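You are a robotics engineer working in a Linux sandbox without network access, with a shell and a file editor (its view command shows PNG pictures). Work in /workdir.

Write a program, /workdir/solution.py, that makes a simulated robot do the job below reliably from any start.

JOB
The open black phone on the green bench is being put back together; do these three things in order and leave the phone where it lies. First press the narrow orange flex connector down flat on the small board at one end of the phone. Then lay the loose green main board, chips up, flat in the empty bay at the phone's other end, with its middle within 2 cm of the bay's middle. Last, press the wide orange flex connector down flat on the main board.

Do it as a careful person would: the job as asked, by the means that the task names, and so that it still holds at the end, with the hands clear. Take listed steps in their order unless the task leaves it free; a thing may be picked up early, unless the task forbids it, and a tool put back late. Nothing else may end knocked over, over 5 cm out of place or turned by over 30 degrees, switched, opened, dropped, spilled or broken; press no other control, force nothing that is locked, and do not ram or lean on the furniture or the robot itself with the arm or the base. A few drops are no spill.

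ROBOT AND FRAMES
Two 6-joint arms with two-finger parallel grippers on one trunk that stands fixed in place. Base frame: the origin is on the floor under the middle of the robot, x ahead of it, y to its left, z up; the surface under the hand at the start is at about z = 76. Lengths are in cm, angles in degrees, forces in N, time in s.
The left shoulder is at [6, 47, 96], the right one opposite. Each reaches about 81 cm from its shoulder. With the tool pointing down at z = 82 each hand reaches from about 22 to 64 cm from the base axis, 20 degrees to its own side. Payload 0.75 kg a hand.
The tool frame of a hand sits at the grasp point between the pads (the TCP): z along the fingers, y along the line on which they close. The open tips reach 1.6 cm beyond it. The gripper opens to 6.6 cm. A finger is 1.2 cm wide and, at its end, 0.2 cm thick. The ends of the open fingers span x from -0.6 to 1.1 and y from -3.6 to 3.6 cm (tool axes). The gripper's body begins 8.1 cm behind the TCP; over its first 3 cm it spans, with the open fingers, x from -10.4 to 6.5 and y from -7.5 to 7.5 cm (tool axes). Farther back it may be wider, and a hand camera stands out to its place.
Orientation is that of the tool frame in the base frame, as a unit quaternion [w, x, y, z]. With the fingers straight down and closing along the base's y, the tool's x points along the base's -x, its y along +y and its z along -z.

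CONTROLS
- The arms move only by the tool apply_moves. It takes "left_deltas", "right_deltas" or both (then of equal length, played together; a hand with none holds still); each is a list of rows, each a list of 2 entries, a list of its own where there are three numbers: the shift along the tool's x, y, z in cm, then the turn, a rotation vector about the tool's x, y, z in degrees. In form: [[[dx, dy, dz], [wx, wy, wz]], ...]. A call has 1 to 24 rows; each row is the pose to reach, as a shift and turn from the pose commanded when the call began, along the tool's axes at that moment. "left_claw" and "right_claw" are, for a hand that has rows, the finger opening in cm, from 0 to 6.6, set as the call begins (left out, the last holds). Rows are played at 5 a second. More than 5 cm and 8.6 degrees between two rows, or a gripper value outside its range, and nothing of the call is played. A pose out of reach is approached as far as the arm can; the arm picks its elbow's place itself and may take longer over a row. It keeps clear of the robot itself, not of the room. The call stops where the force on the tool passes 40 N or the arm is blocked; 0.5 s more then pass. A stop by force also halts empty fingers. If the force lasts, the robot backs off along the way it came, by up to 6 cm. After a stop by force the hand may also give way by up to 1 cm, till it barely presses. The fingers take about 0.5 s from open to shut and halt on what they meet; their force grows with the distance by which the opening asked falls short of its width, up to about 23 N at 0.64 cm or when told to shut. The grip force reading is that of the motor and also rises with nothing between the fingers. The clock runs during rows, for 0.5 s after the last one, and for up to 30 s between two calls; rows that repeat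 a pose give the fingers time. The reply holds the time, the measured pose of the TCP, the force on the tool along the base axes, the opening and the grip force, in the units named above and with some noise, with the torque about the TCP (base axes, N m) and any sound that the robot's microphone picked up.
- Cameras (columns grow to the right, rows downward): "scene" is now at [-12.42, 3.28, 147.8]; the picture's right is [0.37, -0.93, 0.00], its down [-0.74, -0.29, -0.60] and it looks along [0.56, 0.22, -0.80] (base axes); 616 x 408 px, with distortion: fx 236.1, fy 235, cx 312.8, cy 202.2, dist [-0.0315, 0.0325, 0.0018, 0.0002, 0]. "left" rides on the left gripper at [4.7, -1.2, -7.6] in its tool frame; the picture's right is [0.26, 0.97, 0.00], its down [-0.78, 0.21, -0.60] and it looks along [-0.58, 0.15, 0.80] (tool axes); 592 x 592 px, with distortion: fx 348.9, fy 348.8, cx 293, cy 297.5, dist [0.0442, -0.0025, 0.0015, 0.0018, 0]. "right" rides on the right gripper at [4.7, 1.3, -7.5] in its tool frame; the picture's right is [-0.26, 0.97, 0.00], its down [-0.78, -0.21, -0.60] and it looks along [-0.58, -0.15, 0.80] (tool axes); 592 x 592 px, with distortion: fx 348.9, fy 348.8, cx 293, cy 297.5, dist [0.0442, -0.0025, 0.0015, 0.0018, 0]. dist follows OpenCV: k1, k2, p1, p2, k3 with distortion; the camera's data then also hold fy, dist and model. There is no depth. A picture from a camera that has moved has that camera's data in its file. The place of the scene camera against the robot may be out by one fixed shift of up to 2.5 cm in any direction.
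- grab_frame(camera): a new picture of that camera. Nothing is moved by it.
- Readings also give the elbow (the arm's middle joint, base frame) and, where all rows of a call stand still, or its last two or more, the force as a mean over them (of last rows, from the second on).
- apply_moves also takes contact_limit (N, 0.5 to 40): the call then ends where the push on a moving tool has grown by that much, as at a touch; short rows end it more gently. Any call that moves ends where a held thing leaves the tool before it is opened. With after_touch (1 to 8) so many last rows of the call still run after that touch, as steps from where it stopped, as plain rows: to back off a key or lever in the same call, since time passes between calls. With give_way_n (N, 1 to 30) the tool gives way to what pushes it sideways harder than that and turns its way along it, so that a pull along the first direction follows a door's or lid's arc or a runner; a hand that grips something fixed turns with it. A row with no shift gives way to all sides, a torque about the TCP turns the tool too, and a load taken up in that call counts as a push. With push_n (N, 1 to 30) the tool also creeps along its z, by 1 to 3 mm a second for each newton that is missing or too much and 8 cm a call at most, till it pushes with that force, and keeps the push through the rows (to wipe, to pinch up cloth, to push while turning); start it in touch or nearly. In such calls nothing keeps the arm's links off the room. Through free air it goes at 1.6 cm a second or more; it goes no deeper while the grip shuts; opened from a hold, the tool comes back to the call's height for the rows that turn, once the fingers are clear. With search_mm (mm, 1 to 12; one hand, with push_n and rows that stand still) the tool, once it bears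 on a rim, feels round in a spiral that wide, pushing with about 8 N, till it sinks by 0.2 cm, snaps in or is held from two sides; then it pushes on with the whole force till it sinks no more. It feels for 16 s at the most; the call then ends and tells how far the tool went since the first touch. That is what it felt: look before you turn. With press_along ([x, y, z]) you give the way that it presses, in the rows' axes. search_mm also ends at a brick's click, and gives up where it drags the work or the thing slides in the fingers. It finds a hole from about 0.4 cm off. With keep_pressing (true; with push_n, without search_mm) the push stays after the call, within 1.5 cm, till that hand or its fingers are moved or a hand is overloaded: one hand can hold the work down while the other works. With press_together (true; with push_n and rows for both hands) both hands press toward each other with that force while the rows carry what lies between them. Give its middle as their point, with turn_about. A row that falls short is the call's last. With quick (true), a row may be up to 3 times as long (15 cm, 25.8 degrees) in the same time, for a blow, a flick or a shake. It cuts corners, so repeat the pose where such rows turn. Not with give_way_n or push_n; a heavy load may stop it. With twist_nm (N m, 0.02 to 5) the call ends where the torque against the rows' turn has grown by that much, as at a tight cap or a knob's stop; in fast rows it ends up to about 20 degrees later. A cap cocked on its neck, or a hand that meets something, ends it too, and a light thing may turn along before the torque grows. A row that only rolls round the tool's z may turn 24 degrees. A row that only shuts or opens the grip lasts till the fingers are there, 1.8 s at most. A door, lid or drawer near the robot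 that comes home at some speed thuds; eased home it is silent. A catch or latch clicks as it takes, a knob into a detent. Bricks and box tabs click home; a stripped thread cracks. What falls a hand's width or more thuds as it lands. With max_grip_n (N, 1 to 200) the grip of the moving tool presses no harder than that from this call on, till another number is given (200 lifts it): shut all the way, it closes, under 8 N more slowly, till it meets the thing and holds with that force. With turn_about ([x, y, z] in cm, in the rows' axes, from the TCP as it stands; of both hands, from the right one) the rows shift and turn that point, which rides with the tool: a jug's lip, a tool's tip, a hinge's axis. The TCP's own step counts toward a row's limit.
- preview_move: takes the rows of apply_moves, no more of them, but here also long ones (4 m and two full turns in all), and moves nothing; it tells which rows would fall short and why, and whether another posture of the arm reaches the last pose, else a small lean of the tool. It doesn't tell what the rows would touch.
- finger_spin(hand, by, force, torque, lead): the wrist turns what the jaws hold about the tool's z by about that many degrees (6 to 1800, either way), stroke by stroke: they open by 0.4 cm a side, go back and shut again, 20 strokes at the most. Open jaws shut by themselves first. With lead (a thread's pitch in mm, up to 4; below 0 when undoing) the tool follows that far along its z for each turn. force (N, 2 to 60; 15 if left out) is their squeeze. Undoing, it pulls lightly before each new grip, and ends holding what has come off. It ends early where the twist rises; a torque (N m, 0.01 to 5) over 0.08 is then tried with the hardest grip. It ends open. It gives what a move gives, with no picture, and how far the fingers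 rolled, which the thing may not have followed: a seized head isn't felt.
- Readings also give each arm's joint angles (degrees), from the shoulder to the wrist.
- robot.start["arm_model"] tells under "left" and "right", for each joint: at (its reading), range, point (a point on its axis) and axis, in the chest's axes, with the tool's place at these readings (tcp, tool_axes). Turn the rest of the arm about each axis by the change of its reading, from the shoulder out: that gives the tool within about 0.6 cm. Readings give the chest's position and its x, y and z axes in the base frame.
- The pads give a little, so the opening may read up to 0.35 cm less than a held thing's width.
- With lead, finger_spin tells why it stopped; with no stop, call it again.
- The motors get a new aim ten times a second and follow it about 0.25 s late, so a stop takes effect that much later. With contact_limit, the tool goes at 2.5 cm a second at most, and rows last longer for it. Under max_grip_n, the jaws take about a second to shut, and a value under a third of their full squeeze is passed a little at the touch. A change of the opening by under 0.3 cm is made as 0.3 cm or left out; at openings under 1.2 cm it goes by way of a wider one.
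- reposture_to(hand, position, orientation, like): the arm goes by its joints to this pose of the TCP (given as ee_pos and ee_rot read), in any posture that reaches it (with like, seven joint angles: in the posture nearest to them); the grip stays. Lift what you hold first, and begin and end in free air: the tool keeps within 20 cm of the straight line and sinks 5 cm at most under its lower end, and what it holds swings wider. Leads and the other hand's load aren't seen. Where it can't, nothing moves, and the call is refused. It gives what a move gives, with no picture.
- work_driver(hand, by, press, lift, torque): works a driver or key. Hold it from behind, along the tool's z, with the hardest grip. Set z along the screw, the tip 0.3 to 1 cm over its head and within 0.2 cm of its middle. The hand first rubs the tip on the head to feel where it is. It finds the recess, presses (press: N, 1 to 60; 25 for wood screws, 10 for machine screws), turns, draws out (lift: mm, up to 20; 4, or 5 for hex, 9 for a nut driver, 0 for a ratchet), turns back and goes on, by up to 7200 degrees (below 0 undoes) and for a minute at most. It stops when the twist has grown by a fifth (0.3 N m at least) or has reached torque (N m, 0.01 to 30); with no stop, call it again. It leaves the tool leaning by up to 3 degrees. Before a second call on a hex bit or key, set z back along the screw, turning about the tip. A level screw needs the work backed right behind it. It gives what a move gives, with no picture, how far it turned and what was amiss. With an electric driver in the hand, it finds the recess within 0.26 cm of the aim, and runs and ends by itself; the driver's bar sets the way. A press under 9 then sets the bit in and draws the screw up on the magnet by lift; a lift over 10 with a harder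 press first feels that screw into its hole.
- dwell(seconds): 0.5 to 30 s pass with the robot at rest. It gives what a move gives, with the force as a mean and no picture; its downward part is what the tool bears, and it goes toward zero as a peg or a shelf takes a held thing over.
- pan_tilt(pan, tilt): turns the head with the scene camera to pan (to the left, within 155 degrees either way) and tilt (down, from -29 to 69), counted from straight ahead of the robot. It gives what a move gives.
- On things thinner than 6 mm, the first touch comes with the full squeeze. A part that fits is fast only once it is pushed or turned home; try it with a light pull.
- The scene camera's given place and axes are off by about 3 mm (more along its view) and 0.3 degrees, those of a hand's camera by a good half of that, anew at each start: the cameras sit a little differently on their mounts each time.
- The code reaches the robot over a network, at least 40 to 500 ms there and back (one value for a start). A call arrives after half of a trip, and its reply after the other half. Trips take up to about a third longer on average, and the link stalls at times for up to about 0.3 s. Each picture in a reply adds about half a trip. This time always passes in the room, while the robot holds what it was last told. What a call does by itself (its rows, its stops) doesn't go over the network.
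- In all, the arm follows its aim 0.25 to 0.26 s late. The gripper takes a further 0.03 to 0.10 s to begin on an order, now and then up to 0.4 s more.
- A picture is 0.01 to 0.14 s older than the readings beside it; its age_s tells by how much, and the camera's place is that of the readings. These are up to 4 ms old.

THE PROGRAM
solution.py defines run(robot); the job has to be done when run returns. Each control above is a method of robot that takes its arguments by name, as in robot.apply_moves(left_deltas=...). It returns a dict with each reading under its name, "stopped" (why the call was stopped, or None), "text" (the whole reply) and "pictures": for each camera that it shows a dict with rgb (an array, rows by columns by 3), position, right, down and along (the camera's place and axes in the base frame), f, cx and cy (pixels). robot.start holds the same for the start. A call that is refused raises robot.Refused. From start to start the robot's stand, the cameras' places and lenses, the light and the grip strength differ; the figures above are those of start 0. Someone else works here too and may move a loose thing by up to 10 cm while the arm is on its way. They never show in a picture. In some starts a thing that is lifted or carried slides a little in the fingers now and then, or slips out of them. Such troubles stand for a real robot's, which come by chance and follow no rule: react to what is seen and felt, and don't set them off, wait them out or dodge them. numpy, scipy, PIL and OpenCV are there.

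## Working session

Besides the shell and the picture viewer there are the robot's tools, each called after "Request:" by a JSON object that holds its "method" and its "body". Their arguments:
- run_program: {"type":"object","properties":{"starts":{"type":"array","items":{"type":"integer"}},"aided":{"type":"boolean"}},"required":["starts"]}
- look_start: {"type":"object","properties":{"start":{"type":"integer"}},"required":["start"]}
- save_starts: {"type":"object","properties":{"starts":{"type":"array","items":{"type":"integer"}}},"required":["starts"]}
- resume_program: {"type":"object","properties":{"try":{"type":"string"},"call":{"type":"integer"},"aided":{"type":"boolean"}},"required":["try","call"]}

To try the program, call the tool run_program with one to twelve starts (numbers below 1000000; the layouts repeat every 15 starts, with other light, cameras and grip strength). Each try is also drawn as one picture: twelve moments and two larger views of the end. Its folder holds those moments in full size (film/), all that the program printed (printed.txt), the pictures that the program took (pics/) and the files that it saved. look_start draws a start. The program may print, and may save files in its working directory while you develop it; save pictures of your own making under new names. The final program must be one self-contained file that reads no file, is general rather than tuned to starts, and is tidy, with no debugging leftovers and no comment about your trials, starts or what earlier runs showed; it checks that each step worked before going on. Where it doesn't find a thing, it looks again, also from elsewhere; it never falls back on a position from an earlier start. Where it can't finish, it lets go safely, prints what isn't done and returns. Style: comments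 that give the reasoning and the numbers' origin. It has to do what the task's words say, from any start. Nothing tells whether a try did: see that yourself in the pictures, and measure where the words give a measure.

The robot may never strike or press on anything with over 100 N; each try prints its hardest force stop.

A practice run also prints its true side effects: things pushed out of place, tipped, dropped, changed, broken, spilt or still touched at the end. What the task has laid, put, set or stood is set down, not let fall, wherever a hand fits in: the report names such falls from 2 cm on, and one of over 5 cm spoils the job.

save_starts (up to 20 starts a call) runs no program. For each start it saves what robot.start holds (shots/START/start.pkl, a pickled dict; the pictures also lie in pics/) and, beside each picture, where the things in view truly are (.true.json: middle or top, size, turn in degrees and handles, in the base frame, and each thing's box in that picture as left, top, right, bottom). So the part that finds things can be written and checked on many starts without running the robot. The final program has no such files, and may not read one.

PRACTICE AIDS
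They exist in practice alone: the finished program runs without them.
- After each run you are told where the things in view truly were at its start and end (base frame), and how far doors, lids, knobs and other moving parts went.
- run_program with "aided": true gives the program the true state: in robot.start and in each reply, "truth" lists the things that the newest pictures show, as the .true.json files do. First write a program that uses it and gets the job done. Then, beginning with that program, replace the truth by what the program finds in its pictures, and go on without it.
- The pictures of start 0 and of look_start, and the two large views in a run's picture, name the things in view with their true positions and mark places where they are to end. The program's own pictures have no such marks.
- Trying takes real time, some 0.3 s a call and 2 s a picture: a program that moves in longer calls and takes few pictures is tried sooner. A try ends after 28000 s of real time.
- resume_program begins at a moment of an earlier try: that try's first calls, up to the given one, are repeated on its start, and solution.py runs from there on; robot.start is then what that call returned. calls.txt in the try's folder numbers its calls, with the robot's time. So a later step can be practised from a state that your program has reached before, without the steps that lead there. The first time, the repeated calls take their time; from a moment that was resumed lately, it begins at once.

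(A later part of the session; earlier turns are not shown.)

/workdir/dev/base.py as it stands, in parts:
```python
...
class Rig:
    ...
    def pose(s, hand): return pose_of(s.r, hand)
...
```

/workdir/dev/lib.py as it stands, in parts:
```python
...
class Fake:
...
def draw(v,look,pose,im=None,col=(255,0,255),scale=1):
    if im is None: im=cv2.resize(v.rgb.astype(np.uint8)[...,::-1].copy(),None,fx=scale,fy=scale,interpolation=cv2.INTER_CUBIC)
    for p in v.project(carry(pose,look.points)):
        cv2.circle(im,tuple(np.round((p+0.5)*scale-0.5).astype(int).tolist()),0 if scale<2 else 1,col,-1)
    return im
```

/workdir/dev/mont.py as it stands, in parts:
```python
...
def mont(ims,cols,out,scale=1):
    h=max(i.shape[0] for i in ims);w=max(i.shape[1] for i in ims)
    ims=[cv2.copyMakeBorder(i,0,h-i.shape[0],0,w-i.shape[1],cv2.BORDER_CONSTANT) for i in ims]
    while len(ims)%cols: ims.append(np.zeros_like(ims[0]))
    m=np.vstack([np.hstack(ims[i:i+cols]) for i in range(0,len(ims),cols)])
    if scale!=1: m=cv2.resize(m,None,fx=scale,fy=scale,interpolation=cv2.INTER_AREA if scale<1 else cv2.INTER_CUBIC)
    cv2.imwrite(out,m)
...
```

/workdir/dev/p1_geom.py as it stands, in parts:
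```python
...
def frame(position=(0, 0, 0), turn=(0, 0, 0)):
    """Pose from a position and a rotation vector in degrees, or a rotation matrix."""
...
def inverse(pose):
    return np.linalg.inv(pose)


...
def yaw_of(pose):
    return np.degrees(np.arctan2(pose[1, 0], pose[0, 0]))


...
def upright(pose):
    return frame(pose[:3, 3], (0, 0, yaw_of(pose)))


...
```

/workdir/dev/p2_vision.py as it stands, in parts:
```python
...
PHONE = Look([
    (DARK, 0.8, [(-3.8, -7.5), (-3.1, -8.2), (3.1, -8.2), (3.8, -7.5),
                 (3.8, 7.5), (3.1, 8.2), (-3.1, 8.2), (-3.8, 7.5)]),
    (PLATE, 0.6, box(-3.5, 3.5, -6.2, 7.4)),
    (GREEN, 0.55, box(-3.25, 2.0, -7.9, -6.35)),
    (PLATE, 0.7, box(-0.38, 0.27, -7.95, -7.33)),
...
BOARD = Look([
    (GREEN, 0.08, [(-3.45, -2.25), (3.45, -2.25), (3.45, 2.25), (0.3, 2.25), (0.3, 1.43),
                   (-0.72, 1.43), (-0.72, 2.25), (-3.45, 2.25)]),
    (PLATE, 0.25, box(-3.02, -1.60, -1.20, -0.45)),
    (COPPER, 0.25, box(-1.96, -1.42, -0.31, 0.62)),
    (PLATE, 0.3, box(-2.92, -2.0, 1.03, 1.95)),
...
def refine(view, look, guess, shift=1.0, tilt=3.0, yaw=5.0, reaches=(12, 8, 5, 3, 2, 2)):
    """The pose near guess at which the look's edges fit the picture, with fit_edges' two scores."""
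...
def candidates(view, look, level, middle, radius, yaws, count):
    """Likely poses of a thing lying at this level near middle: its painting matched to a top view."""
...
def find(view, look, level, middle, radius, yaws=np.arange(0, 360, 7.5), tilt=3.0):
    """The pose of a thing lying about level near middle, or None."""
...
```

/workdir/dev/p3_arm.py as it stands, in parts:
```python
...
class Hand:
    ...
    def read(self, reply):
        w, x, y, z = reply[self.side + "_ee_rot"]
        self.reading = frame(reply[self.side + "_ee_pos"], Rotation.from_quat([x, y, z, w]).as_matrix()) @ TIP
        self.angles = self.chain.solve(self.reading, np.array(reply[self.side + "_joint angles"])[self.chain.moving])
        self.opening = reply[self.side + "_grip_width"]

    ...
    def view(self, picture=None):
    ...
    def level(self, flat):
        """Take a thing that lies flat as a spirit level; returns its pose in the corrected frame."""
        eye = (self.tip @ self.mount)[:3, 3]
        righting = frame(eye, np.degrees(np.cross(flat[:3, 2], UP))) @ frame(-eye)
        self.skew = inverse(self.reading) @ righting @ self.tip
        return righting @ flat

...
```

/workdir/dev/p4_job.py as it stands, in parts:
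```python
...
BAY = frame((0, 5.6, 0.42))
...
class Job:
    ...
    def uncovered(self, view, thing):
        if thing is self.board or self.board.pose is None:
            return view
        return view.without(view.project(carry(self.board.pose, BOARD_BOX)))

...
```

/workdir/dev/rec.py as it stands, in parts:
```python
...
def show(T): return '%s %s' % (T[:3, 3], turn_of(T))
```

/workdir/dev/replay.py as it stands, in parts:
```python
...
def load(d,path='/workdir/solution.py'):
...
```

```bash
cd /workdir; cat dev/p4_job.py; cat dev/dbg.py; cat dev/rec.py; cat dev/f2.py
```

```text
# ---------------------------------------------------------------- the job

BACKWARD = frame(turn=(0, 0, 180))
GRIP = frame((-2.5, 0, 0)) @ BACKWARD
CORNERS = np.array([(x, y, 0) for x in (-3.45, 3.45) for y in (-2.25, 2.25)])
BOARD_BOX = np.vstack([1.04 * CORNERS, 1.04 * CORNERS + 0.3 * UP])
BAY = frame((0, 5.6, 0.42))
SPOTS = [(38, 0), (38, 13), (48, 0), (48, 13), (29, 0), (29, 13), (38, -12), (38, 26), (48, 26), (29, 26)]
ATTEMPTS = 6


class Thing:
    def __init__(self, name, look, level, flat):
        self.name, self.look, self.level, self.flat, self.pose = name, look, level, flat, None


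class Job:
    def __init__(self, robot):
        self.hands = [Hand(robot, "left"), Hand(robot, "right")]
        self.phone, self.board = Thing("phone", PHONE, BENCH, True), Thing("main board", BOARD, BENCH + 0.7, False)
        self.hand = None
        self.held = None
        self.board_rest = None
        for hand in self.hands:
            view = hand.view(robot.start["pictures"][hand.side])
            for thing in (self.phone, self.board):
                if thing.pose is None:
                    thing.pose = find(view, thing.look, thing.level, view.pose[:2, 3] + (8, 0), 20)

    # -- seeing

    def uncovered(self, view, thing):
        if thing is self.board or self.board.pose is None:
            return view
        return view.without(view.project(carry(self.board.pose, BOARD_BOX)))

    def look(self, *things):
        view = self.hand.view()
        if self.held is not None:
            self.board.pose = self.hand.tip @ self.held
        for thing in things:
            guess, tilt = (upright(thing.pose), 0.5) if thing.flat else (thing.pose, 4)
            pose = track(self.uncovered(view, thing), thing.look, guess, tilt)
            if pose is None:
                raise Trouble(f"the {thing.name} isn't where it was")
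            thing.pose = pose
        if self.held is not None:
            self.held = inverse(self.hand.tip) @ self.board.pose
            self.check_hold()
        return view

    def seek(self, thing):
        hand = self.hand
        last = np.array(SPOTS[0]) if thing.pose is None else thing.pose[:2, 3]
        mirror = (1, 1 if hand.side == "left" else -1)
        spots = sorted(np.array(SPOTS) * mirror, key=lambda spot: np.linalg.norm(spot - last))
        for spot, height in [(last, 9)] + [(spot, 17) for spot in [last] + spots]:
            hand.travel(hand.within_reach(frame((spot[0] - 1, spot[1], BENCH + height)) @ BACKWARD), OPEN)
            pose = find(self.uncovered(hand.view(), thing), thing.look, thing.level, spot, height + 2,
                        tilt=3 if thing.flat else 8)
            if pose is not None:
                thing.pose = hand.level(pose) if thing.flat else pose
                if height == 9:
                    return
                last = thing.pose[:2, 3]
                hand.travel(hand.within_reach(frame((last[0] - 1, last[1], BENCH + 9)) @ BACKWARD), OPEN)
                self.look(thing)
                return
        thing.pose = None
        raise Trouble(f"the {thing.name} is nowhere to be seen")

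    def place_of(self, thing, point=(0, 0, 0)):
        if thing.pose is None:
            self.use(self.hands[self.hand is self.hands[0]])
            self.seek(thing)
        return carry(thing.pose, point)

    # -- moving

    def park(self, hand):
        hand.travel(frame((32, 27 if hand.side == "left" else -27, BENCH + 20)) @ BACKWARD, OPEN, learn=False)

    def use(self, hand):
        if hand is not self.hand:
            self.park(self.hands[hand is self.hands[0]])
            self.hand = hand

    def use_nearest(self, *points):
        self.use(min(self.hands, key=lambda hand: max(map(hand.distance, points))))

    def on_phone(self, point):
        return self.hand.leaning(upright(self.phone.pose) @ frame(point) @ BACKWARD)

    def align(self, things, goal, tolerance, step=2.5, opening=None):
        """Move and look in turn until the tip is at goal(), which follows what is seen."""
        tolerance = np.append(np.broadcast_to(tolerance, 3), np.array([2, 2, 1]) + 2 * np.min(tolerance))
        for attempt in range(8):
            miss = np.abs(error_to(goal(), self.hand.tip))
            if attempt and np.all(miss < tolerance):
                return
            if np.any(miss > np.maximum(tolerance, 0.3)) or not attempt and opening is not None:
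                self.hand.move(goal(), step=step, opening=opening)
            else:
                self.hand.creep(goal(), 0.6 * tolerance)
            self.look(*things)
        raise Trouble(f"the {self.hand.side} hand doesn't get to its place")

    def back_off(self, height=3):
        self.hand.move(raised(self.hand.tip, height), step=0.5)

    def let_go(self):
        if self.hand is None:
            return
        if self.held is not None and self.holds_board():
            self.back_off(1)
            goal = self.board_rest @ inverse(self.held)
            self.hand.travel(raised(goal, 1.2))
            self.hand.move(raised(goal, 0.1 + self.jut()), step=0.3, learn=False)
            self.board.pose = self.board_rest
        if self.held is not None:
            self.held = None
            self.hand.grip(5.5)
        if self.hand.tip[2, 3] < BENCH + 6:
            self.back_off()

    # -- the flex connectors

    def flex_angle(self, flex):
        x, y, _ = carry(flex.hinge, (0, 0.5, 0))
        for shift in (2, 0):
            self.hand.move(self.on_phone((x + shift, y, 4)), opening=OPEN)
            angle = flex.angle(self.look(self.phone), self.phone.pose)
            if angle is not None:
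                return angle
        raise Trouble(f"the {flex.name} can't be made out")

    def press_flex(self, flex):
        def over(length, height):
            return self.on_phone(carry(flex.hinge, (0, length, height)))

        aim = 0.62 * flex.length
        self.align([self.phone], lambda: over(-1.2, 2.2), 0.4, opening=0)
        self.align([self.phone], lambda: over(-1.2, 0.75), (0.3, 0.35, 0.2), step=0.5)
        self.align([self.phone], lambda: over(aim, 0.75), (0.2, 0.15, 0.3), step=0.4)
        self.hand.move(over(aim, -0.05), step=0.2, learn=False)
        self.hand.press(1.0)
        self.look(self.phone)
        x, y, z = (inverse(self.phone.pose @ flex.hinge) @ self.hand.tip)[:3, 3]
        self.back_off()
        if abs(x) > flex.width / 2 + 0.2 or not 0.25 < y < flex.length + 0.15 or z > 0.2:
            raise Trouble(f"the fingers didn't take the {flex.name} all the way down")
        angle = self.flex_angle(flex)
        if angle > 14:
            raise Trouble(f"the {flex.name} still stands at {angle:.0f} degrees")

    # -- the main board

    def holds_board(self):
        return abs(self.hand.opening - 4.45) < 0.35

    def jut(self):
        return max(0, -inverse(self.held)[2, 3])

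    def check_hold(self):
        x, y, z = (inverse(self.held @ GRIP))[:3, 3]
        if not self.holds_board():
            raise Trouble("the main board isn't between the fingers")
        if abs(x) > 0.9 or not -0.3 < z < 0.35 or tilt_of(self.held) > 12:
            raise Trouble("the main board sits badly in the fingers")

    def pick_board(self):
        hand = self.hand
        grip = GRIP @ hand.turn_to_spare(self.board.pose @ GRIP)

        def over(height):
            return raised(self.board.pose, height) @ grip

        hand.travel(over(3.5), 5.5)
        self.look(self.board)
        self.align([self.board], lambda: over(0.8), (0.3, 0.2, 0.25), step=0.7)
        for depth in (0.1, 0.3):
            hand.move(over(-depth), step=0.25, learn=False)
            self.look(self.board)
            _, y, z = (inverse(over(0)) @ hand.tip)[:3, 3]
            if abs(y) > 0.5:
                raise Trouble("a finger has come down on the main board")
            if z < 0.03:
                break
        if self.board_rest is None:
            self.board_rest = self.board.pose
        self.held = inverse(grip)
        hand.grip(3.6)
        self.look(self.board)
        self.back_off(0.8)
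        self.look(self.board)

    def slide_in(self):
        def board_at(y, z, slope=8):
            slanted = frame((0, y, z), (slope, 0, 0)) @ frame((0, 2.25, 0))
            return upright(self.phone.pose) @ slanted @ inverse(self.held)

        things = [self.board, self.phone]
        self.hand.travel(board_at(5.2, 1.9))
        self.look(*things)
        self.align(things, lambda: board_at(4.8, 1.25), (0.08, 0.3, 0.2), step=0.4)
        self.align(things, lambda: board_at(4.7, 0.68), (0.15, 0.3, 0.1), step=0.3)
        self.align(things, lambda: board_at(3.75, 0.68), (0.15, 0.25, 0.25), step=0.3)
        self.align(things, lambda: board_at(3.5, 0.85 + self.jut(), 4), (0.15, 0.2, 0.15), step=0.3)
        self.align(things, lambda: board_at(3.32, 0.85 + self.jut(), 4), (0.08, 0.08, 0.1), step=0.3)
        self.held = None
        self.hand.grip(self.hand.opening + 0.4)
        self.look(*things)
        self.back_off()

    def lie(self):
        """The board's corners in the bay's frame."""
        return carry(inverse(self.phone.pose @ BAY) @ self.board.pose, CORNERS)

    def nudge(self):
        corners = self.lie()
        overhang = (corners - CORNERS) * np.sign(CORNERS)
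        corner, axis = np.unravel_index(overhang[:, :2].argmax(), (4, 2))
        outward = np.eye(3)[axis] * np.sign(CORNERS[corner])
        spot = CORNERS[corner] * np.where(outward, 1, 0.7 if outward[1] < 0 else 0.4)
        edge = carry(inverse(self.phone.pose) @ self.board.pose, spot)
        edge[2] = 0.67 if outward[1] < 0 else 1.04
        start = edge + outward * ((0.47, 0.35)[axis] + 0.35)
        self.align([self.phone], lambda: self.on_phone(start + 1.5 * UP), 0.4, opening=0)
        self.align([self.phone], lambda: self.on_phone(start), (0.2, 0.2, 0.06), step=0.4)
        self.hand.move(self.on_phone(start - outward * (0.7 + overhang[corner, axis])), step=0.15, learn=False)
        self.look(self.phone)
        self.back_off()

    def seated(self):
        self.hand.move(self.on_phone((-2, 4.5, 4)), opening=OPEN)
        self.look(self.board, self.phone)
        shifts = self.lie() - CORNERS
        return np.abs(shifts[:, :2]).max() < 0.3 and shifts[:, 2].max() < 0.27

    def seat_board(self):
        for _ in range(3):
            if self.seated():
                return
            if np.abs(self.lie() - CORNERS).max() > 1.2:
                break
            self.nudge()
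        raise Trouble("the main board doesn't lie flat in its bay")

    # -- the three steps

    def narrow_step(self):
        self.use_nearest(self.place_of(self.phone, NARROW.hinge[:3, 3]))
        self.seek(self.phone)
        self.press_flex(NARROW)

    def board_step(self):
        self.use_nearest(self.place_of(self.phone, BAY[:3, 3]), self.place_of(self.board))
        self.seek(self.phone)
        self.seek(self.board)
        if np.abs(self.lie() - CORNERS).max() > 1.2:
            self.pick_board()
            self.slide_in()
        self.seat_board()

    def wide_step(self):
        self.use_nearest(self.place_of(self.phone, BAY[:3, 3]))
        self.seek(self.phone)
        self.board.pose = self.phone.pose @ BAY
        self.press_flex(WIDE)
        self.seat_board()


def run(robot):
    job = Job(robot)
    steps = [("press the narrow flex connector down", job.narrow_step),
             ("lay the main board in its bay", job.board_step),
             ("press the wide flex connector down", job.wide_step)]
    failures = 0
    while steps and failures < ATTEMPTS:
        try:
            if failures:
                job.let_go()
            steps[0][1]()
            steps, failures = steps[1:], 0
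        except (Trouble, robot.Refused) as trouble:
            failures += 1
            print(f"Attempt {failures} to {steps[0][0]} failed: {trouble}.")
    for _ in range(3):
        try:
            job.let_go()
            for hand in job.hands:
                if hand is job.hand:
                    job.park(hand)
            break
        except (Trouble, robot.Refused) as trouble:
            print(f"Clearing the hands was held up: {trouble}.")
    print("Not done: " + "; ".join(name for name, _ in steps) + "." if steps else "All three steps are done.")
_run = run
def _fmt(s): return ' '.join(s.split()).replace('[ ', '[')
def _say(job, s):
    rb = job.hands[0].robot
    print(_fmt('%d %.0fs %s' % (rb.n, rb.clock, s)), '|', rb.truth())
_goal = [None]
def _wrap(name, after=None, before=None):
    f = getattr(Job, name)
    def g(self, *a, **k):
        if before: before(self, *a)
        r = f(self, *a, **k)
        if after: after(self, r, *a)
        return r
    setattr(Job, name, g)
def _looked(job, r, *things):
    s = 'look'
    if _goal[0]: s += ' miss %s' % error_to(_goal[0](), job.hand.tip)
    elif job.phone in things: s += ' tip %s' % (inverse(job.phone.pose) @ job.hand.tip)[:3, 3]
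    elif job.held is None: s += ' tipB %s' % (inverse(job.board.pose) @ job.hand.tip)[:3, 3]
    if job.held is not None and job.phone not in things: s += ' held %.2f %s' % (job.hand.opening, show(inverse(job.held @ GRIP)))
    if job.board in things and job.phone in things:
        b = inverse(job.phone.pose) @ job.board.pose
        s += ' edge %s %s' % (carry(b, (0, -2.25, 0)), turn_of(b))
    _say(job, s)
_wrap('look', _looked)
_al = Job.align
def _align(self, things, goal, *a, **k):
    _goal[0] = goal
    try: _al(self, things, goal, *a, **k)
    finally: _goal[0] = None
Job.align = _align
_wrap('flex_angle', lambda j, r, f: _say(j, 'ANGLE %s %.1f' % (f.name[:4], r)))
_wrap('seated', lambda j, r: _say(j, 'SEATED %s z %s' % (r, j.lie()[:, 2])))
_wrap('seek', lambda j, r, t: _say(j, 'seek %s %s skew %s' % (t.name, show(t.pose), turn_of(j.hand.skew))))
for _n in ('nudge', 'pick_board', 'slide_in', 'press_flex', 'let_go'): _wrap(_n, None, lambda j, *a, n=_n: _say(j, '== ' + n))
def run(robot):
    rb = Recorder(robot)
    try: _run(rb)
    finally: rb.dump()
class _Fake:
    def __init__(s, start): s.start = start
def resumed(robot, d, n, side='left'):
    log = pickle.load(open('/workdir/runs/%s/log.pkl' % d, 'rb'))
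    job = Job(_Fake(log[0][2])); rb = Recorder(robot); rb.log = log[:n + 1]; rb.n = n; rb.start = log[0][2]
    T = {}
    for name, kw, r in log[1:n + 1]:
        T.update({x['name']: x for x in r.get('truth', [])})
        for h in job.hands:
            if 'left_ee_pos' in r: h.read(r)
            if name == 'apply_moves' and h.side + '_deltas' in kw:
                row = kw[h.side + '_deltas'][-1]
                h.sent = h.reading if r['stopped'] else h.sent @ inverse(TIP) @ frame(row[0], row[1]) @ TIP
    for h in job.hands: h.robot = rb
    job.hand = job.hands[side == 'right']
    if T:
        t = T['open black phone']; job.phone.pose = frame((*t['centre'][:2], 76), (0, 0, t['yaw'] + 90))
        t = T['main board']; job.board.pose = frame((*t['centre'][:2], t['centre'][2] - 0.15), (0, 0, t['yaw'] + 90))
    return job, rb
import pickle, time
np.set_printoptions(precision=2, suppress=True, linewidth=200)
class Recorder:
    def __init__(s, robot):
        s.robot = robot; s.start = robot.start; s.Refused = robot.Refused; s.log = [('start', {}, robot.start)]; s.n = 0; s.last = robot.start; s.clock = 0
    def __getattr__(s, name):
        def call(**kw):
            r = getattr(s.robot, name)(**kw); s.n += 1; s.last = r; s.clock = r.get('clock', s.clock)
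            s.log.append((name, kw, r))
            if r.get('stopped'): print('  [%d] STOPPED' % s.n, r['stopped'])
            for l in r['text'].split('\n'):
                if 'sound' in l or 'hear' in l or 'micro' in l: print('  [%d]' % s.n, l)
            return r
        return call
    def dump(s): pickle.dump(s.log, open('log.pkl', 'wb'))
    def truth(s):
        out = []
        for t in s.last.get('truth', []):
            n = t['name']
            if 'flex' in n: out.append('%s%.0f' % (n[0], t['now']))
            elif n in ('main board', 'open black phone'): out.append('%s %s y%.0f t%.0f' % (n.split()[-1][0], ','.join(map(str, t['centre'])), t['yaw'] + 90, t['tilt']))
        return ' '.join(sorted(out))
def thing(r, name):
    for t in r['truth']:
        if t['name'] == name: return t
def show(T): return '%s %s' % (T[:3, 3], turn_of(T))
def run(robot):
    job, rb = resumed(robot, '017_start4', 83)
    try:
        h = job.hand
        h.sag = np.array([0, -0.9, 0.6, 0, 0, 0])
        job.seek(job.phone); job.board.pose = job.phone.pose @ BAY
        def over(length, height): return job.on_phone(carry(WIDE.hinge, (0, length, height)))
        job.align([job.phone], lambda: over(-1.2, 2.2), 0.4, opening=0)
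        job.align([job.phone], lambda: over(-1.2, 0.75), (0.3, 0.35, 0.2), step=0.5)
        job.align([job.phone], lambda: over(0.7, 0.75), (0.2, 0.15, 0.3), step=0.4)
        def tell():
            print('   ', [(x['name'], x.get('now'), x.get('foot_top_z'), x.get('tilt')) for x in rb.last['truth'] if x['name'] in ('main board', 'wide flex connector')])
        for z in (0.35, 0.25, 0.18, 0.12, 0.05):
            h.creep(over(0.7, z), np.array([0.15, 0.15, 0.03, 3, 3, 3])); job.look(job.phone); tell()
        job.back_off(1); job.look(job.phone); tell()
        h.move(over(0.7, 0), step=0.2, learn=False); h.press(1.0); job.look(job.phone); tell()
        job.back_off(1); job.look(job.phone); tell()
        h.move(job.on_phone((1.8, 7.0, 1.5))); h.move(job.on_phone((1.8, 7.0, 0.6)), step=0.2, learn=False); h.press(0.3); job.look(job.phone); tell()
        job.back_off(1); job.look(job.phone); tell()
        job.flex_angle(WIDE); job.seated(); tell()
    finally: rb.dump()
```

```bash
cd /workdir; ls runs/018_start4 runs/018_start4/pics; cat runs/018_start4/printed.txt | tail -30; cat dev/mont.py; cat dev/replay.py; cat dev/r3.py; cat dev/lib.py; cat dev/sum.sh
```

```text
runs/018_start4:
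calls.txt
film
film.png
log.pkl
pics
printed.txt
solution.py

runs/018_start4/pics:
107_left.json
107_left.png
109_left.json
109_left.png
112_left.json
112_left.png
114_left.json
114_left.png
119_left.json
119_left.png
126_left.json
126_left.png
129_left.json
129_left.png
131_left.json
131_left.png
85 172s seek phone [43.32 -1.68 75.91] [0. 0. -3.11] skew [1.09 1.73 0.03] | b 43.2,3.7,76.7 y0 t0 n2 p 43.2,-1.9,76.4 y0 t0 w59
87 176s look miss [0.07 -0.02 -0.35 0.08 0.18 0.09] | b 43.2,3.7,76.7 y0 t0 n2 p 43.2,-1.9,76.4 y0 t0 w59
89 179s look miss [-0.1 0.09 -0.2 -0.01 0.2 0.17] | b 43.2,3.7,76.7 y0 t0 n2 p 43.2,-1.9,76.4 y0 t0 w59
93 184s look miss [-0.18 -0.03 -0.25 -0.68 0.47 0.1 ] | b 43.2,3.7,76.7 y0 t0 n2 p 43.2,-1.9,76.4 y0 t0 w59
100 192s look miss [-0.24 0.11 -0.52 -0.64 0.62 0.12] | b 43.2,3.7,76.7 y0 t0 n2 p 43.2,-1.9,76.4 y0 t0 w59
102 195s look miss [-0.14 0.13 -0.13 0.04 0.25 -0.06] | b 43.2,3.7,76.7 y0 t0 n2 p 43.2,-1.9,76.4 y0 t0 w59
Traceback (most recent call last):
  File "solution.py", line 959, in run
    job.align([job.phone], lambda: over(0.7, 0.75), (0.2, 0.15, 0.3), step=0.4)
    ~~~~~~~~~^^^^^^^^^^^^^^^^^^^^^^^^^^^^^^^^^^^^^^^^^^^^^^^^^^^^^^^^^^^^^^^^^^
  File "solution.py", line 920, in _align
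    try: _al(self, things, goal, *a, **k)
         ~~~^^^^^^^^^^^^^^^^^^^^^^^^^^^^^
  File "solution.py", line 673, in align
    self.look(*things)
    ~~~~~~~~~^^^^^^^^^
  File "solution.py", line 902, in g
    r = f(self, *a, **k)
  File "solution.py", line 613, in look
    raise Trouble(f"the {thing.name} isn't where it was")
<run_path>.Trouble: the phone isn't where it was
import sys,cv2,numpy as np,glob
def mont(ims,cols,out,scale=1):
    h=max(i.shape[0] for i in ims);w=max(i.shape[1] for i in ims)
    ims=[cv2.copyMakeBorder(i,0,h-i.shape[0],0,w-i.shape[1],cv2.BORDER_CONSTANT) for i in ims]
    while len(ims)%cols: ims.append(np.zeros_like(ims[0]))
    m=np.vstack([np.hstack(ims[i:i+cols]) for i in range(0,len(ims),cols)])
    if scale!=1: m=cv2.resize(m,None,fx=scale,fy=scale,interpolation=cv2.INTER_AREA if scale<1 else cv2.INTER_CUBIC)
    cv2.imwrite(out,m)
if __name__=='__main__':
    ims=[]
    for f in sys.argv[4:]:
        i=cv2.imread(f); cv2.putText(i,f.split('/')[-1],(5,i.shape[0]-8),0,0.6,(0,255,255),2); ims.append(i)
    mont(ims,int(sys.argv[2]),sys.argv[1],float(sys.argv[3]))
import sys,pickle
def load(d,path='/workdir/solution.py'):
    g={'__name__':'sol'}; exec(compile(open(path).read(),path,'exec'),g)
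    log=pickle.load(open(d+'/log.pkl','rb'))
    class R:
        class Refused(Exception): pass
        def __init__(s): s.start=log[0][2]; s.i=0
        def __getattr__(s,name):
            def call(**kw):
                s.i+=1
                if s.i>=len(log): s.kw=kw; raise EOFError(name)
                assert log[s.i][0]==name,(s.i,name,log[s.i][0])
                return log[s.i][2]
            return call
    return g,R(),log
import sys; sys.path.append('/workdir/dev'); from replay import *
import numpy as np
g,r,log=load(sys.argv[1])
g['_say']=lambda *a:None
H=g['Hand']; follow=H.follow
def f2(self,path,opening,*a,**k):
    sag,play=self.sag.copy(),self.play.copy(); follow(self,path,opening,*a,**k)
    d=path[-1]-path[0]; s=path[-1]-self.angles
    J=self.chain.forward(self.angles)[1]
    print('%3d'%r.i,self.side[0],'d',np.clip(d,-9,9),'short',s,'sag',sag[1:3],'play',play[1:3],'xyz',J[:3]@s, self.opening)
H.follow=f2
np.set_printoptions(formatter={'float':lambda x:'%4.1f'%x},linewidth=250)
try: g['_run'](r)
except EOFError: pass
import sys,pickle,time,glob
src=''.join(open('/workdir/dev/'+f).read() for f in ('p1_geom.py','p2_vision.py','p3_arm.py','p4_job.py','rec.py'))
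exec(compile(src,'lib_src','exec'))
class Fake:
    def __init__(s,start): s.start=start
def draw(v,look,pose,im=None,col=(255,0,255),scale=1):
    if im is None: im=cv2.resize(v.rgb.astype(np.uint8)[...,::-1].copy(),None,fx=scale,fy=scale,interpolation=cv2.INTER_CUBIC)
    for p in v.project(carry(pose,look.points)):
        cv2.circle(im,tuple(np.round((p+0.5)*scale-0.5).astype(int).tolist()),0 if scale<2 else 1,col,-1)
    return im
#!/bin/sh
# compact view of a run's prints
cut -c1-190 /workdir/runs/$1/printed.txt | sed 's/ y0 t0//g; s/,76\.4//'
```

```bash
cd /workdir; cat runs/017_start4/printed.txt
```

```text
5 21s seek phone [42.69 -1.88 75.91] [0. -0. -2.41] skew [1.53 -0.7 -0. ] | b 42.0,14.0,77.4 y0 t0 n22 p 43.0,-2.0,76.4 y0 t0 w24
5 21s == press_flex | b 42.0,14.0,77.4 y0 t0 n22 p 43.0,-2.0,76.4 y0 t0 w24
7 24s look miss [0.32 0.18 0.55 0.35 -0.51 -0.36] | b 42.0,14.0,77.4 y0 t0 n22 p 43.0,-2.0,76.4 y0 t0 w24
9 27s look miss [0.05 0. -0. -0.09 0.07 -0.07] | b 42.0,14.0,77.4 y0 t0 n22 p 43.0,-2.0,76.4 y0 t0 w24
11 30s look miss [-0.03 -0.07 0.18 -0.1 0.06 0.37] | b 42.0,14.0,77.4 y0 t0 n22 p 43.0,-2.0,76.4 y0 t0 w24
13 34s look miss [0.24 -0.03 0.28 0.13 -0.17 0.14] | b 42.0,14.0,77.4 y0 t0 n22 p 43.0,-2.0,76.4 y0 t0 w24
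18 39s look miss [0.13 -0.01 0.14 0.13 -0.06 0.06] | b 42.0,14.0,77.4 y0 t0 n22 p 43.0,-2.0,76.4 y0 t0 w24
21 45s look tip [0.73 -6.69 0.66] | b 42.0,14.0,77.4 y0 t0 n0 p 43.1,-1.9,76.4 y0 t0 w24
24 51s look tip [2.96 -6.69 3.67] | b 42.0,14.0,77.4 y0 t0 n1 p 43.1,-1.9,76.4 y0 t0 w24
24 51s ANGLE narr 7.8 | b 42.0,14.0,77.4 y0 t0 n1 p 43.1,-1.9,76.4 y0 t0 w24
38 93s look tipB [-0.87 0.63 8.05] | b 42.0,14.0,77.4 y0 t0 n1 p 43.1,-1.9,76.4 y0 t0 w24
38 93s seek main board [41.71 14.43 77.19] [1.06 1.44 -2.89] skew [0. 0. 0.] | b 42.0,14.0,77.4 y0 t0 n1 p 43.1,-1.9,76.4 y0 t0 w24
40 97s seek phone [43.29 -1.55 75.82] [0. 0. -2.95] skew [1.04 1.77 0. ] | b 42.0,14.0,77.4 y0 t0 n1 p 43.1,-1.9,76.4 y0 t0 w24
42 102s seek main board [42.2 14.12 77.11] [0.1 -0.09 -2.84] skew [1.04 1.77 0. ] | b 42.0,14.0,77.4 y0 t0 n1 p 43.1,-1.9,76.4 y0 t0 w24
42 102s == pick_board | b 42.0,14.0,77.4 y0 t0 n1 p 43.1,-1.9,76.4 y0 t0 w24
44 106s look tipB [-2.34 0.07 3.92] | b 42.0,14.0,77.4 y0 t0 n1 p 43.1,-1.9,76.4 y0 t0 w24
46 110s look miss [-0.09 -0.02 -0.04 -0.1 0.44 -0.07] | b 42.0,14.0,77.4 y0 t0 n1 p 43.1,-1.9,76.4 y0 t0 w24
48 113s look tipB [-2.5 -0.02 0.05] | b 42.0,14.0,77.4 y0 t0 n1 p 43.1,-1.9,76.4 y0 t0 w24
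50 116s look tipB [-2.45 -0.02 0.05] | b 42.0,14.0,77.4 y0 t0 n1 p 43.1,-1.9,76.4 y0 t0 w24
52 119s look held 4.37 [-0.01 -0.03 0. ] [0.17 0.48 -0.14] | b 42.0,13.9,77.4 y0 t0 n1 p 43.1,-1.9,76.4 y0 t0 w24
54 122s look held 4.37 [-0.01 -0.04 0. ] [0.2 0.48 -0.14] | b 42.1,14.0,78.1 y0 t0 n1 p 43.1,-1.9,76.4 y0 t0 w24
54 122s == slide_in | b 42.1,14.0,78.1 y0 t0 n1 p 43.1,-1.9,76.4 y0 t0 w24
56 126s look tip [-2.18 7.49 2.1 ] edge [0.31 5.21 1.8 ] [8.2 -0.47 -0.37] | b 43.5,5.6,78.3 y0 t9 n1 p 43.1,-1.9,76.4 y0 t0 w24
58 129s look miss [0.14 0.03 0.15 -0.1 -0.4 -0.25] edge [-0.14 4.77 1.1 ] [8.35 0.15 0.25] | b 43.0,5.1,77.6 y1 t9 n1 p 43.1,-1.9,76.4 y0 t0 w24
61 132s look miss [-0.02 0.06 -0.06 -0.08 -0.16 -0.24] edge [0.02 4.74 1.33] [8.34 -0.1 0.24] | b 43.2,5.1,77.8 y1 t9 n1 p 43.1,-1.9,76.4 y0 t0 w24
63 136s look miss [-0. -0.05 0.04 -0.29 0.03 -0.06] edge [-0. 4.75 0.64] [8.48 -0.21 0.07] | b 43.2,5.1,77.2 y0 t9 n1 p 43.1,-1.9,76.4 y0 t0 w24
65 139s look miss [0.12 0.06 -0.16 0.21 -0.32 -0.21] edge [-0.11 3.69 0.85] [8.04 0.18 0.2 ] | b 43.1,4.1,77.4 y0 t9 n1 p 43.2,-1.9,76.4 y0 t0 w35
67 142s look miss [0.13 -0.09 0.38 -0.24 0.17 0.15] edge [-0.14 3.58 0.49] [4.49 -0.24 -0.14] | b 43.0,4.0,76.9 y0 t5 n2 p 43.1,-1.9,76.4 y0 t0 w36
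69 144s look miss [0.06 0.04 -0.02 0.06 -0.34 -0.31] edge [-0.05 3.47 0.87] [4.16 0.22 0.3 ] | b 43.1,3.9,77.3 y1 t5 n2 p 43.1,-1.9,76.4 y0 t0 w45
72 148s look miss [0.02 -0.08 -0.01 0.02 -0.11 -0.06] edge [-0.03 3.4 0.87] [4.23 -0.01 0.06] | b 43.2,3.8,77.3 y0 t5 n2 p 43.2,-1.9,76.4 y0 t0 w55
76 152s look miss [0.07 -0.06 0.04 -0.07 0.05 -0.14] edge [-0.07 3.38 0.82] [4.3 -0.15 0.14] | b 43.2,3.7,77.2 y0 t5 n2 p 43.2,-1.9,76.4 y0 t0 w59
78 154s look tip [-2.55 5.63 1.07] edge [-0.08 3.28 0.43] [-0.3 -0.06 0. ] | b 43.2,3.7,76.7 y0 t0 n2 p 43.2,-1.9,76.4 y0 t0 w59
81 160s look tip [-1.94 4.54 4.01] edge [-0.08 3.29 0.44] [-1.11 -0.32 0.03] | b 43.2,3.7,76.7 y0 t0 n2 p 43.2,-1.9,76.4 y0 t0 w59
81 160s SEATED True z [0. -0.09 0.04 -0.05] | b 43.2,3.7,76.7 y0 t0 n2 p 43.2,-1.9,76.4 y0 t0 w59
83 164s seek phone [43.32 -1.64 75.82] [-0. 0. -3.11] skew [0.92 1.8 0.01] | b 43.2,3.7,76.7 y0 t0 n2 p 43.2,-1.9,76.4 y0 t0 w59
83 164s == press_flex | b 43.2,3.7,76.7 y0 t0 n2 p 43.2,-1.9,76.4 y0 t0 w59
85 168s look miss [0.1 0.15 -0.06 0.14 0.16 0.51] | b 43.2,3.7,76.7 y0 t0 n2 p 43.2,-1.9,76.4 y0 t0 w59
87 171s look miss [-0.03 -0.22 0.25 -0.07 -0.19 -0.04] | b 43.2,3.7,76.7 y0 t0 n2 p 43.2,-1.9,76.4 y0 t0 w59
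92 176s look miss [-0.05 -0.03 -0.17 0.02 0. -0.06] | b 43.2,3.7,76.7 y0 t0 n2 p 43.2,-1.9,76.4 y0 t0 w59
94 180s look miss [-0.21 -0.01 0. 0.26 0. -0.07] | b 43.2,3.7,76.7 y0 t0 n2 p 43.2,-1.9,76.4 y0 t0 w36
98 184s look miss [-0.05 -0.02 0.13 0.14 -0.09 -0.05] | b 43.2,3.7,76.7 y0 t0 n2 p 43.2,-1.9,76.4 y0 t0 w31
101 190s look tip [0.2 3.7 0.68] | b 43.1,3.7,76.6 y0 t4 n2 p 43.1,-1.9,76.4 y0 t0 w2
104 196s look tip [2.2 3.42 3.97] | b 43.1,3.7,76.7 y0 t3 n2 p 43.1,-1.9,76.4 y0 t0 w4
104 196s ANGLE wide 8.3 | b 43.1,3.7,76.7 y0 t3 n2 p 43.1,-1.9,76.4 y0 t0 w4
106 199s look tip [-1.91 4.8 3.81] edge [-0.08 3.29 0.34] [1.65 -0.39 0.1 ] | b 43.1,3.7,76.7 y0 t3 n2 p 43.1,-1.9,76.4 y0 t0 w4
106 199s SEATED True z [-0.1 0.03 -0.06 0.07] | b 43.1,3.7,76.7 y0 t3 n2 p 43.1,-1.9,76.4 y0 t0 w4
106 199s == let_go | b 43.1,3.7,76.7 y0 t3 n2 p 43.1,-1.9,76.4 y0 t0 w4
All three steps are done.
```

```bash
cd /workdir; python3 dev/mont.py v/m.png 3 0.8 runs/018_start4/pics/1{09,12,14,19,26,31}_left.png
```

```text
(no output)
```

View /workdir/v/m.png

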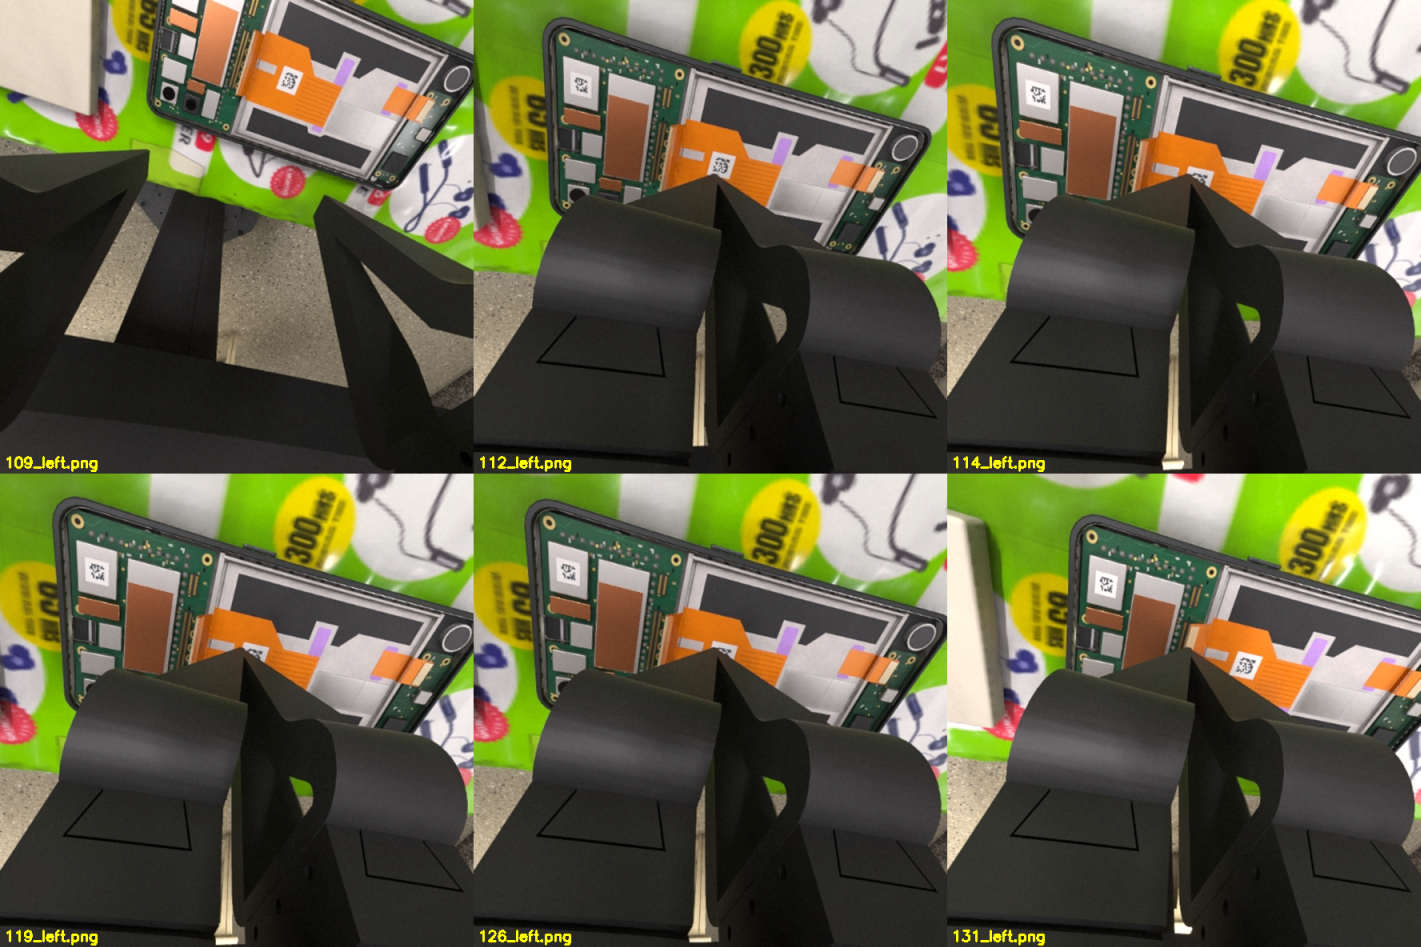

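```bash
cd /workdir; cat > dev/t14.py <<'E'
import sys; sys.path.append('/workdir/dev')
from lib import *
from mont import mont
log=pickle.load(open('runs/018_start4/log.pkl','rb'))
job=Job(Fake(log[0][2])); h=job.hands[0]; job.hand=h
ims=[]
job.phone.pose=frame((43.32,-1.68,75.91),(0,0,-3.11)); h.skew=frame(turn=(0,0,0))
first=True
for n,(name,kw,r) in enumerate(log):
    if 'left_ee_pos' in r: h.read(r)
    if name=='grab_frame' and n>83:
        v=h.view(r['pictures']['left'])
        if first:
            p=find(v,PHONE,76,np.array([43,-2.]),10); job.phone.pose=h.level(p); v=h.view(r['pictures']['left']); first=False
        job.board.pose=job.phone.pose@BAY
        u=job.uncovered(v,job.phone)
        for reaches in ((6,4,3,2,2),(14,10,8,5,4,3,2,2)):
            p,s,c=refine(u,PHONE,upright(job.phone.pose),tilt=0.5,reaches=reaches)
            print(n,show(p),round(s,2),c)
        b,s2,c2=refine(v,BOARD,p@BAY,tilt=4)
        print('     board',show(inverse(p@BAY)@b),round(s2,2),c2)
        if s>0.6: job.phone.pose=p
        im=draw(v,PHONE,p,scale=2); im[cv2.resize(u.hidden,None,fx=2,fy=2,interpolation=0)>0]//=2
        ims.append(im[:700])
mont(ims[-4:],2,'v/m.png',0.7)
E
python3 dev/t14.py
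```

```text
85 [43.33 -1.66 75.9 ] [ 0.03  0.01 -3.1 ] 0.92 226
85 [43.33 -1.66 75.9 ] [ 0.04  0.01 -3.1 ] 0.92 226
     board [-0.06 -0.04 -0.05] [-0.95 -0.87 -0.02] 0.99 177
87 [43.47 -1.45 75.85] [ 0.16  0.03 -2.91] 0.89 135
87 [43.47 -1.45 75.85] [ 0.17  0.03 -2.91] 0.89 135
     board [-0.05 -0.02  0.1 ] [ 3.38 -2.8  -0.92] 0.7 124
89 [43.39 -1.42 75.82] [ 0.27  0.   -2.84] 0.89 118
89 [43.39 -1.42 75.83] [ 0.28  0.01 -2.84] 0.89 118
     board [-0.07 -0.01  0.07] [ 3.53 -2.22 -0.89] 0.78 102
93 [43.48 -1.42 75.84] [ 0.12 -0.08 -2.77] 0.89 116
93 [43.48 -1.42 75.84] [ 0.12 -0.09 -2.76] 0.89 116
     board [-0.07 -0.02  0.06] [ 3.44 -2.21 -0.83] 0.81 105
100 [43.46 -1.41 75.81] [ 0.13 -0.03 -2.73] 0.9 117
100 [43.46 -1.41 75.81] [ 0.13 -0.04 -2.73] 0.9 117
     board [-0.07 -0.02  0.06] [ 3.3  -2.32 -0.84] 0.79 104
102 [43.52 -1.44 75.85] [ 0.14 -0.07 -2.84] 0.89 116
102 [43.52 -1.44 75.85] [ 0.13 -0.07 -2.84] 0.89 116
     board [-0.07 -0.02  0.06] [ 3.51 -2.31 -0.86] 0.81 105
104 [43.64 -1.44 75.86] [-0.03  0.06 -2.93] 0.38 56
104 [43.58 -0.93 76.6 ] [ 0.13 -0.04 -3.8 ] 0.34 47
     board [-0.01 -0.06 -0.14] [1.02 4.86 0.82] 0.09 10
```

View /workdir/v/m.png

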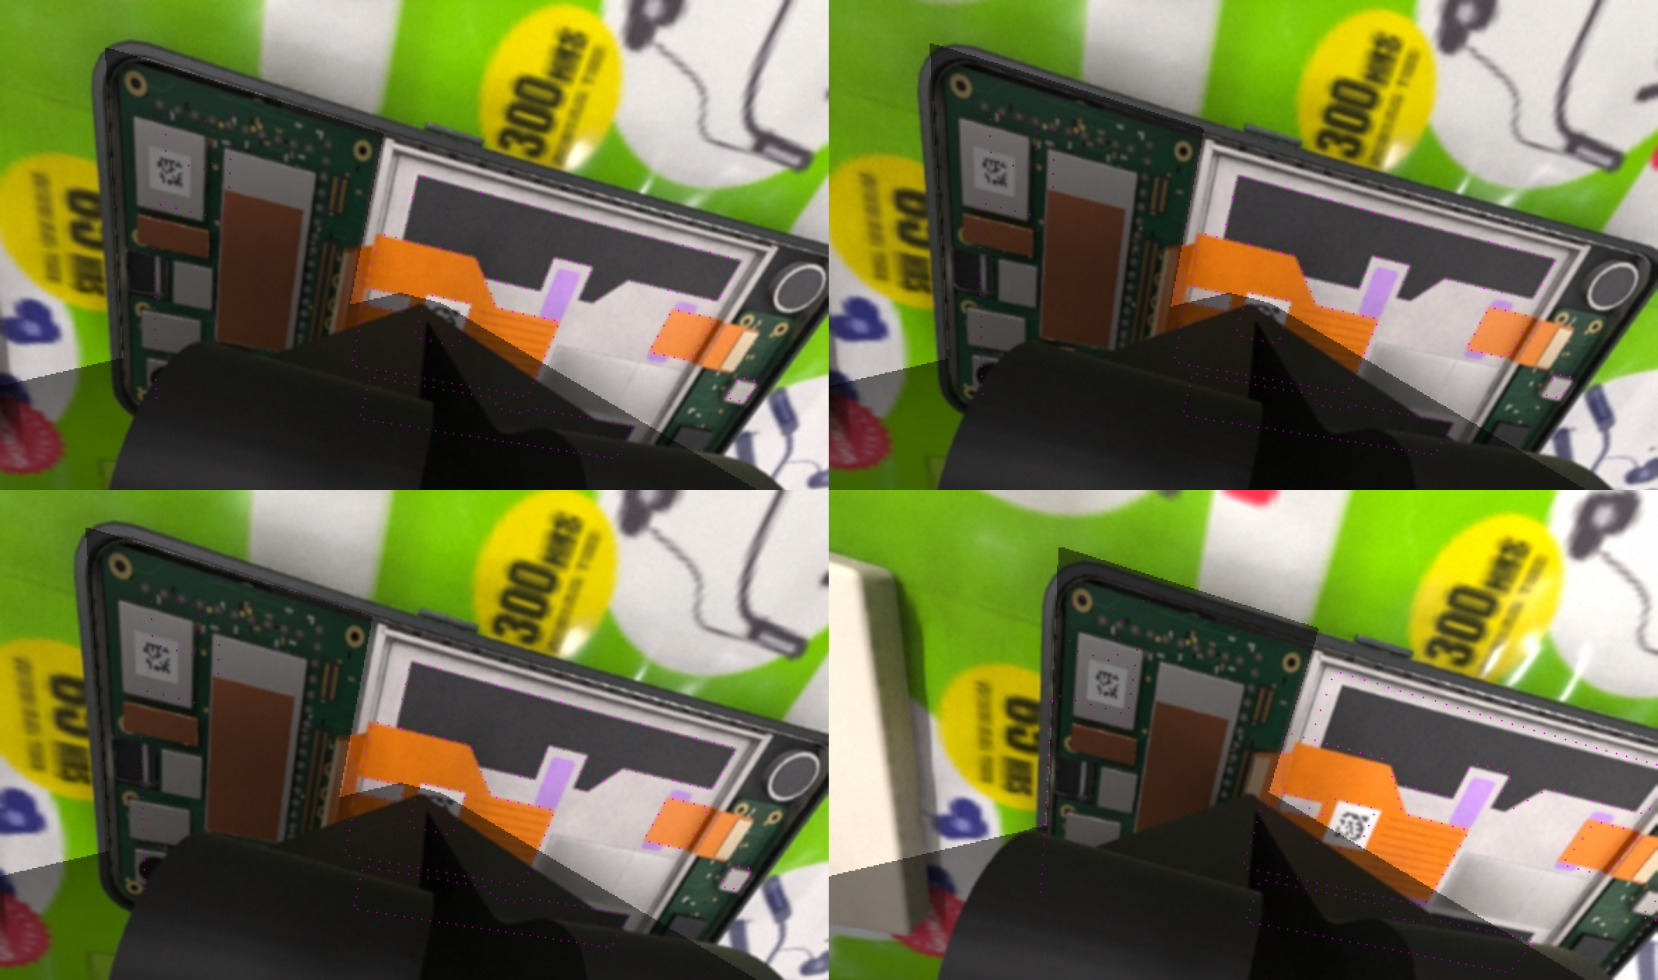

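```bash
cd /workdir; cat >> dev/t14.py <<'E'
for n in (100,101,102,103,104):
    r=log[n][2]; h.read(r)
    print(n,log[n][0],show(h.reading),r.get('stopped'),r['left_contact_force'])
    for t in r.get('truth',[]):
        if t['name'] in('open black phone','main board','wide flex connector'): print('    ',{k:t[k] for k in t if k in('name','centre','yaw','tilt','now')})
    if 'pictures' in r and 'left' in r['pictures']: print('   age',r['pictures']['left'].get('age_s'))
g=upright(job.phone.pose)
for c in candidates(u,PHONE,g[2,3],g[:2,3],3,yaw_of(g)+np.arange(-15,16,5),8):
    p,s,k=refine(u,PHONE,c,tilt=.5,reaches=(10, 8, 6, 5, 4, 3, 2, 2)); print(show(c),'->',show(p),round(s,2),k)
for dx in(-.4,0,.4):
  for dy in(-.4,0,.4):
    p,s,k=refine(u,PHONE,frame((dx,dy,0))@g,tilt=.5,reaches=(10, 8, 6, 5, 4, 3, 2, 2)); print(dx,dy,'->',show(p),round(s,2),k)
E
python3 dev/t14.py | tail -42
```

```text
85 [43.33 -1.66 75.9 ] [ 0.03  0.01 -3.1 ] 0.92 226
85 [43.33 -1.66 75.9 ] [ 0.04  0.01 -3.1 ] 0.92 226
     board [-0.06 -0.04 -0.05] [-0.95 -0.87 -0.02] 0.99 177
87 [43.47 -1.45 75.85] [ 0.16  0.03 -2.91] 0.89 135
87 [43.47 -1.45 75.85] [ 0.17  0.03 -2.91] 0.89 135
     board [-0.05 -0.02  0.1 ] [ 3.38 -2.8  -0.92] 0.7 124
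89 [43.39 -1.42 75.82] [ 0.27  0.   -2.84] 0.89 118
89 [43.39 -1.42 75.83] [ 0.28  0.01 -2.84] 0.89 118
     board [-0.07 -0.01  0.07] [ 3.53 -2.22 -0.89] 0.78 102
93 [43.48 -1.42 75.84] [ 0.12 -0.08 -2.77] 0.89 116
93 [43.48 -1.42 75.84] [ 0.12 -0.09 -2.76] 0.89 116
     board [-0.07 -0.02  0.06] [ 3.44 -2.21 -0.83] 0.81 105
100 [43.46 -1.41 75.81] [ 0.13 -0.03 -2.73] 0.9 117
100 [43.46 -1.41 75.81] [ 0.13 -0.04 -2.73] 0.9 117
     board [-0.07 -0.02  0.06] [ 3.3  -2.32 -0.84] 0.79 104
102 [43.52 -1.44 75.85] [ 0.14 -0.07 -2.84] 0.89 116
102 [43.52 -1.44 75.85] [ 0.13 -0.07 -2.84] 0.89 116
     board [-0.07 -0.02  0.06] [ 3.51 -2.31 -0.86] 0.81 105
104 [43.64 -1.44 75.86] [-0.03  0.06 -2.93] 0.38 56
104 [43.58 -0.93 76.6 ] [ 0.13 -0.04 -3.8 ] 0.34 47
     board [-0.01 -0.06 -0.14] [1.02 4.86 0.82] 0.09 10Traceback (most recent call last):
  File "/workdir/dev/t14.py", line 27, in <module>
    r=log[n][2]; h.read(r)
                 ~~~~~~^^^
  File "lib_src", line 423, in read
KeyError: 'left_ee_rot'
```

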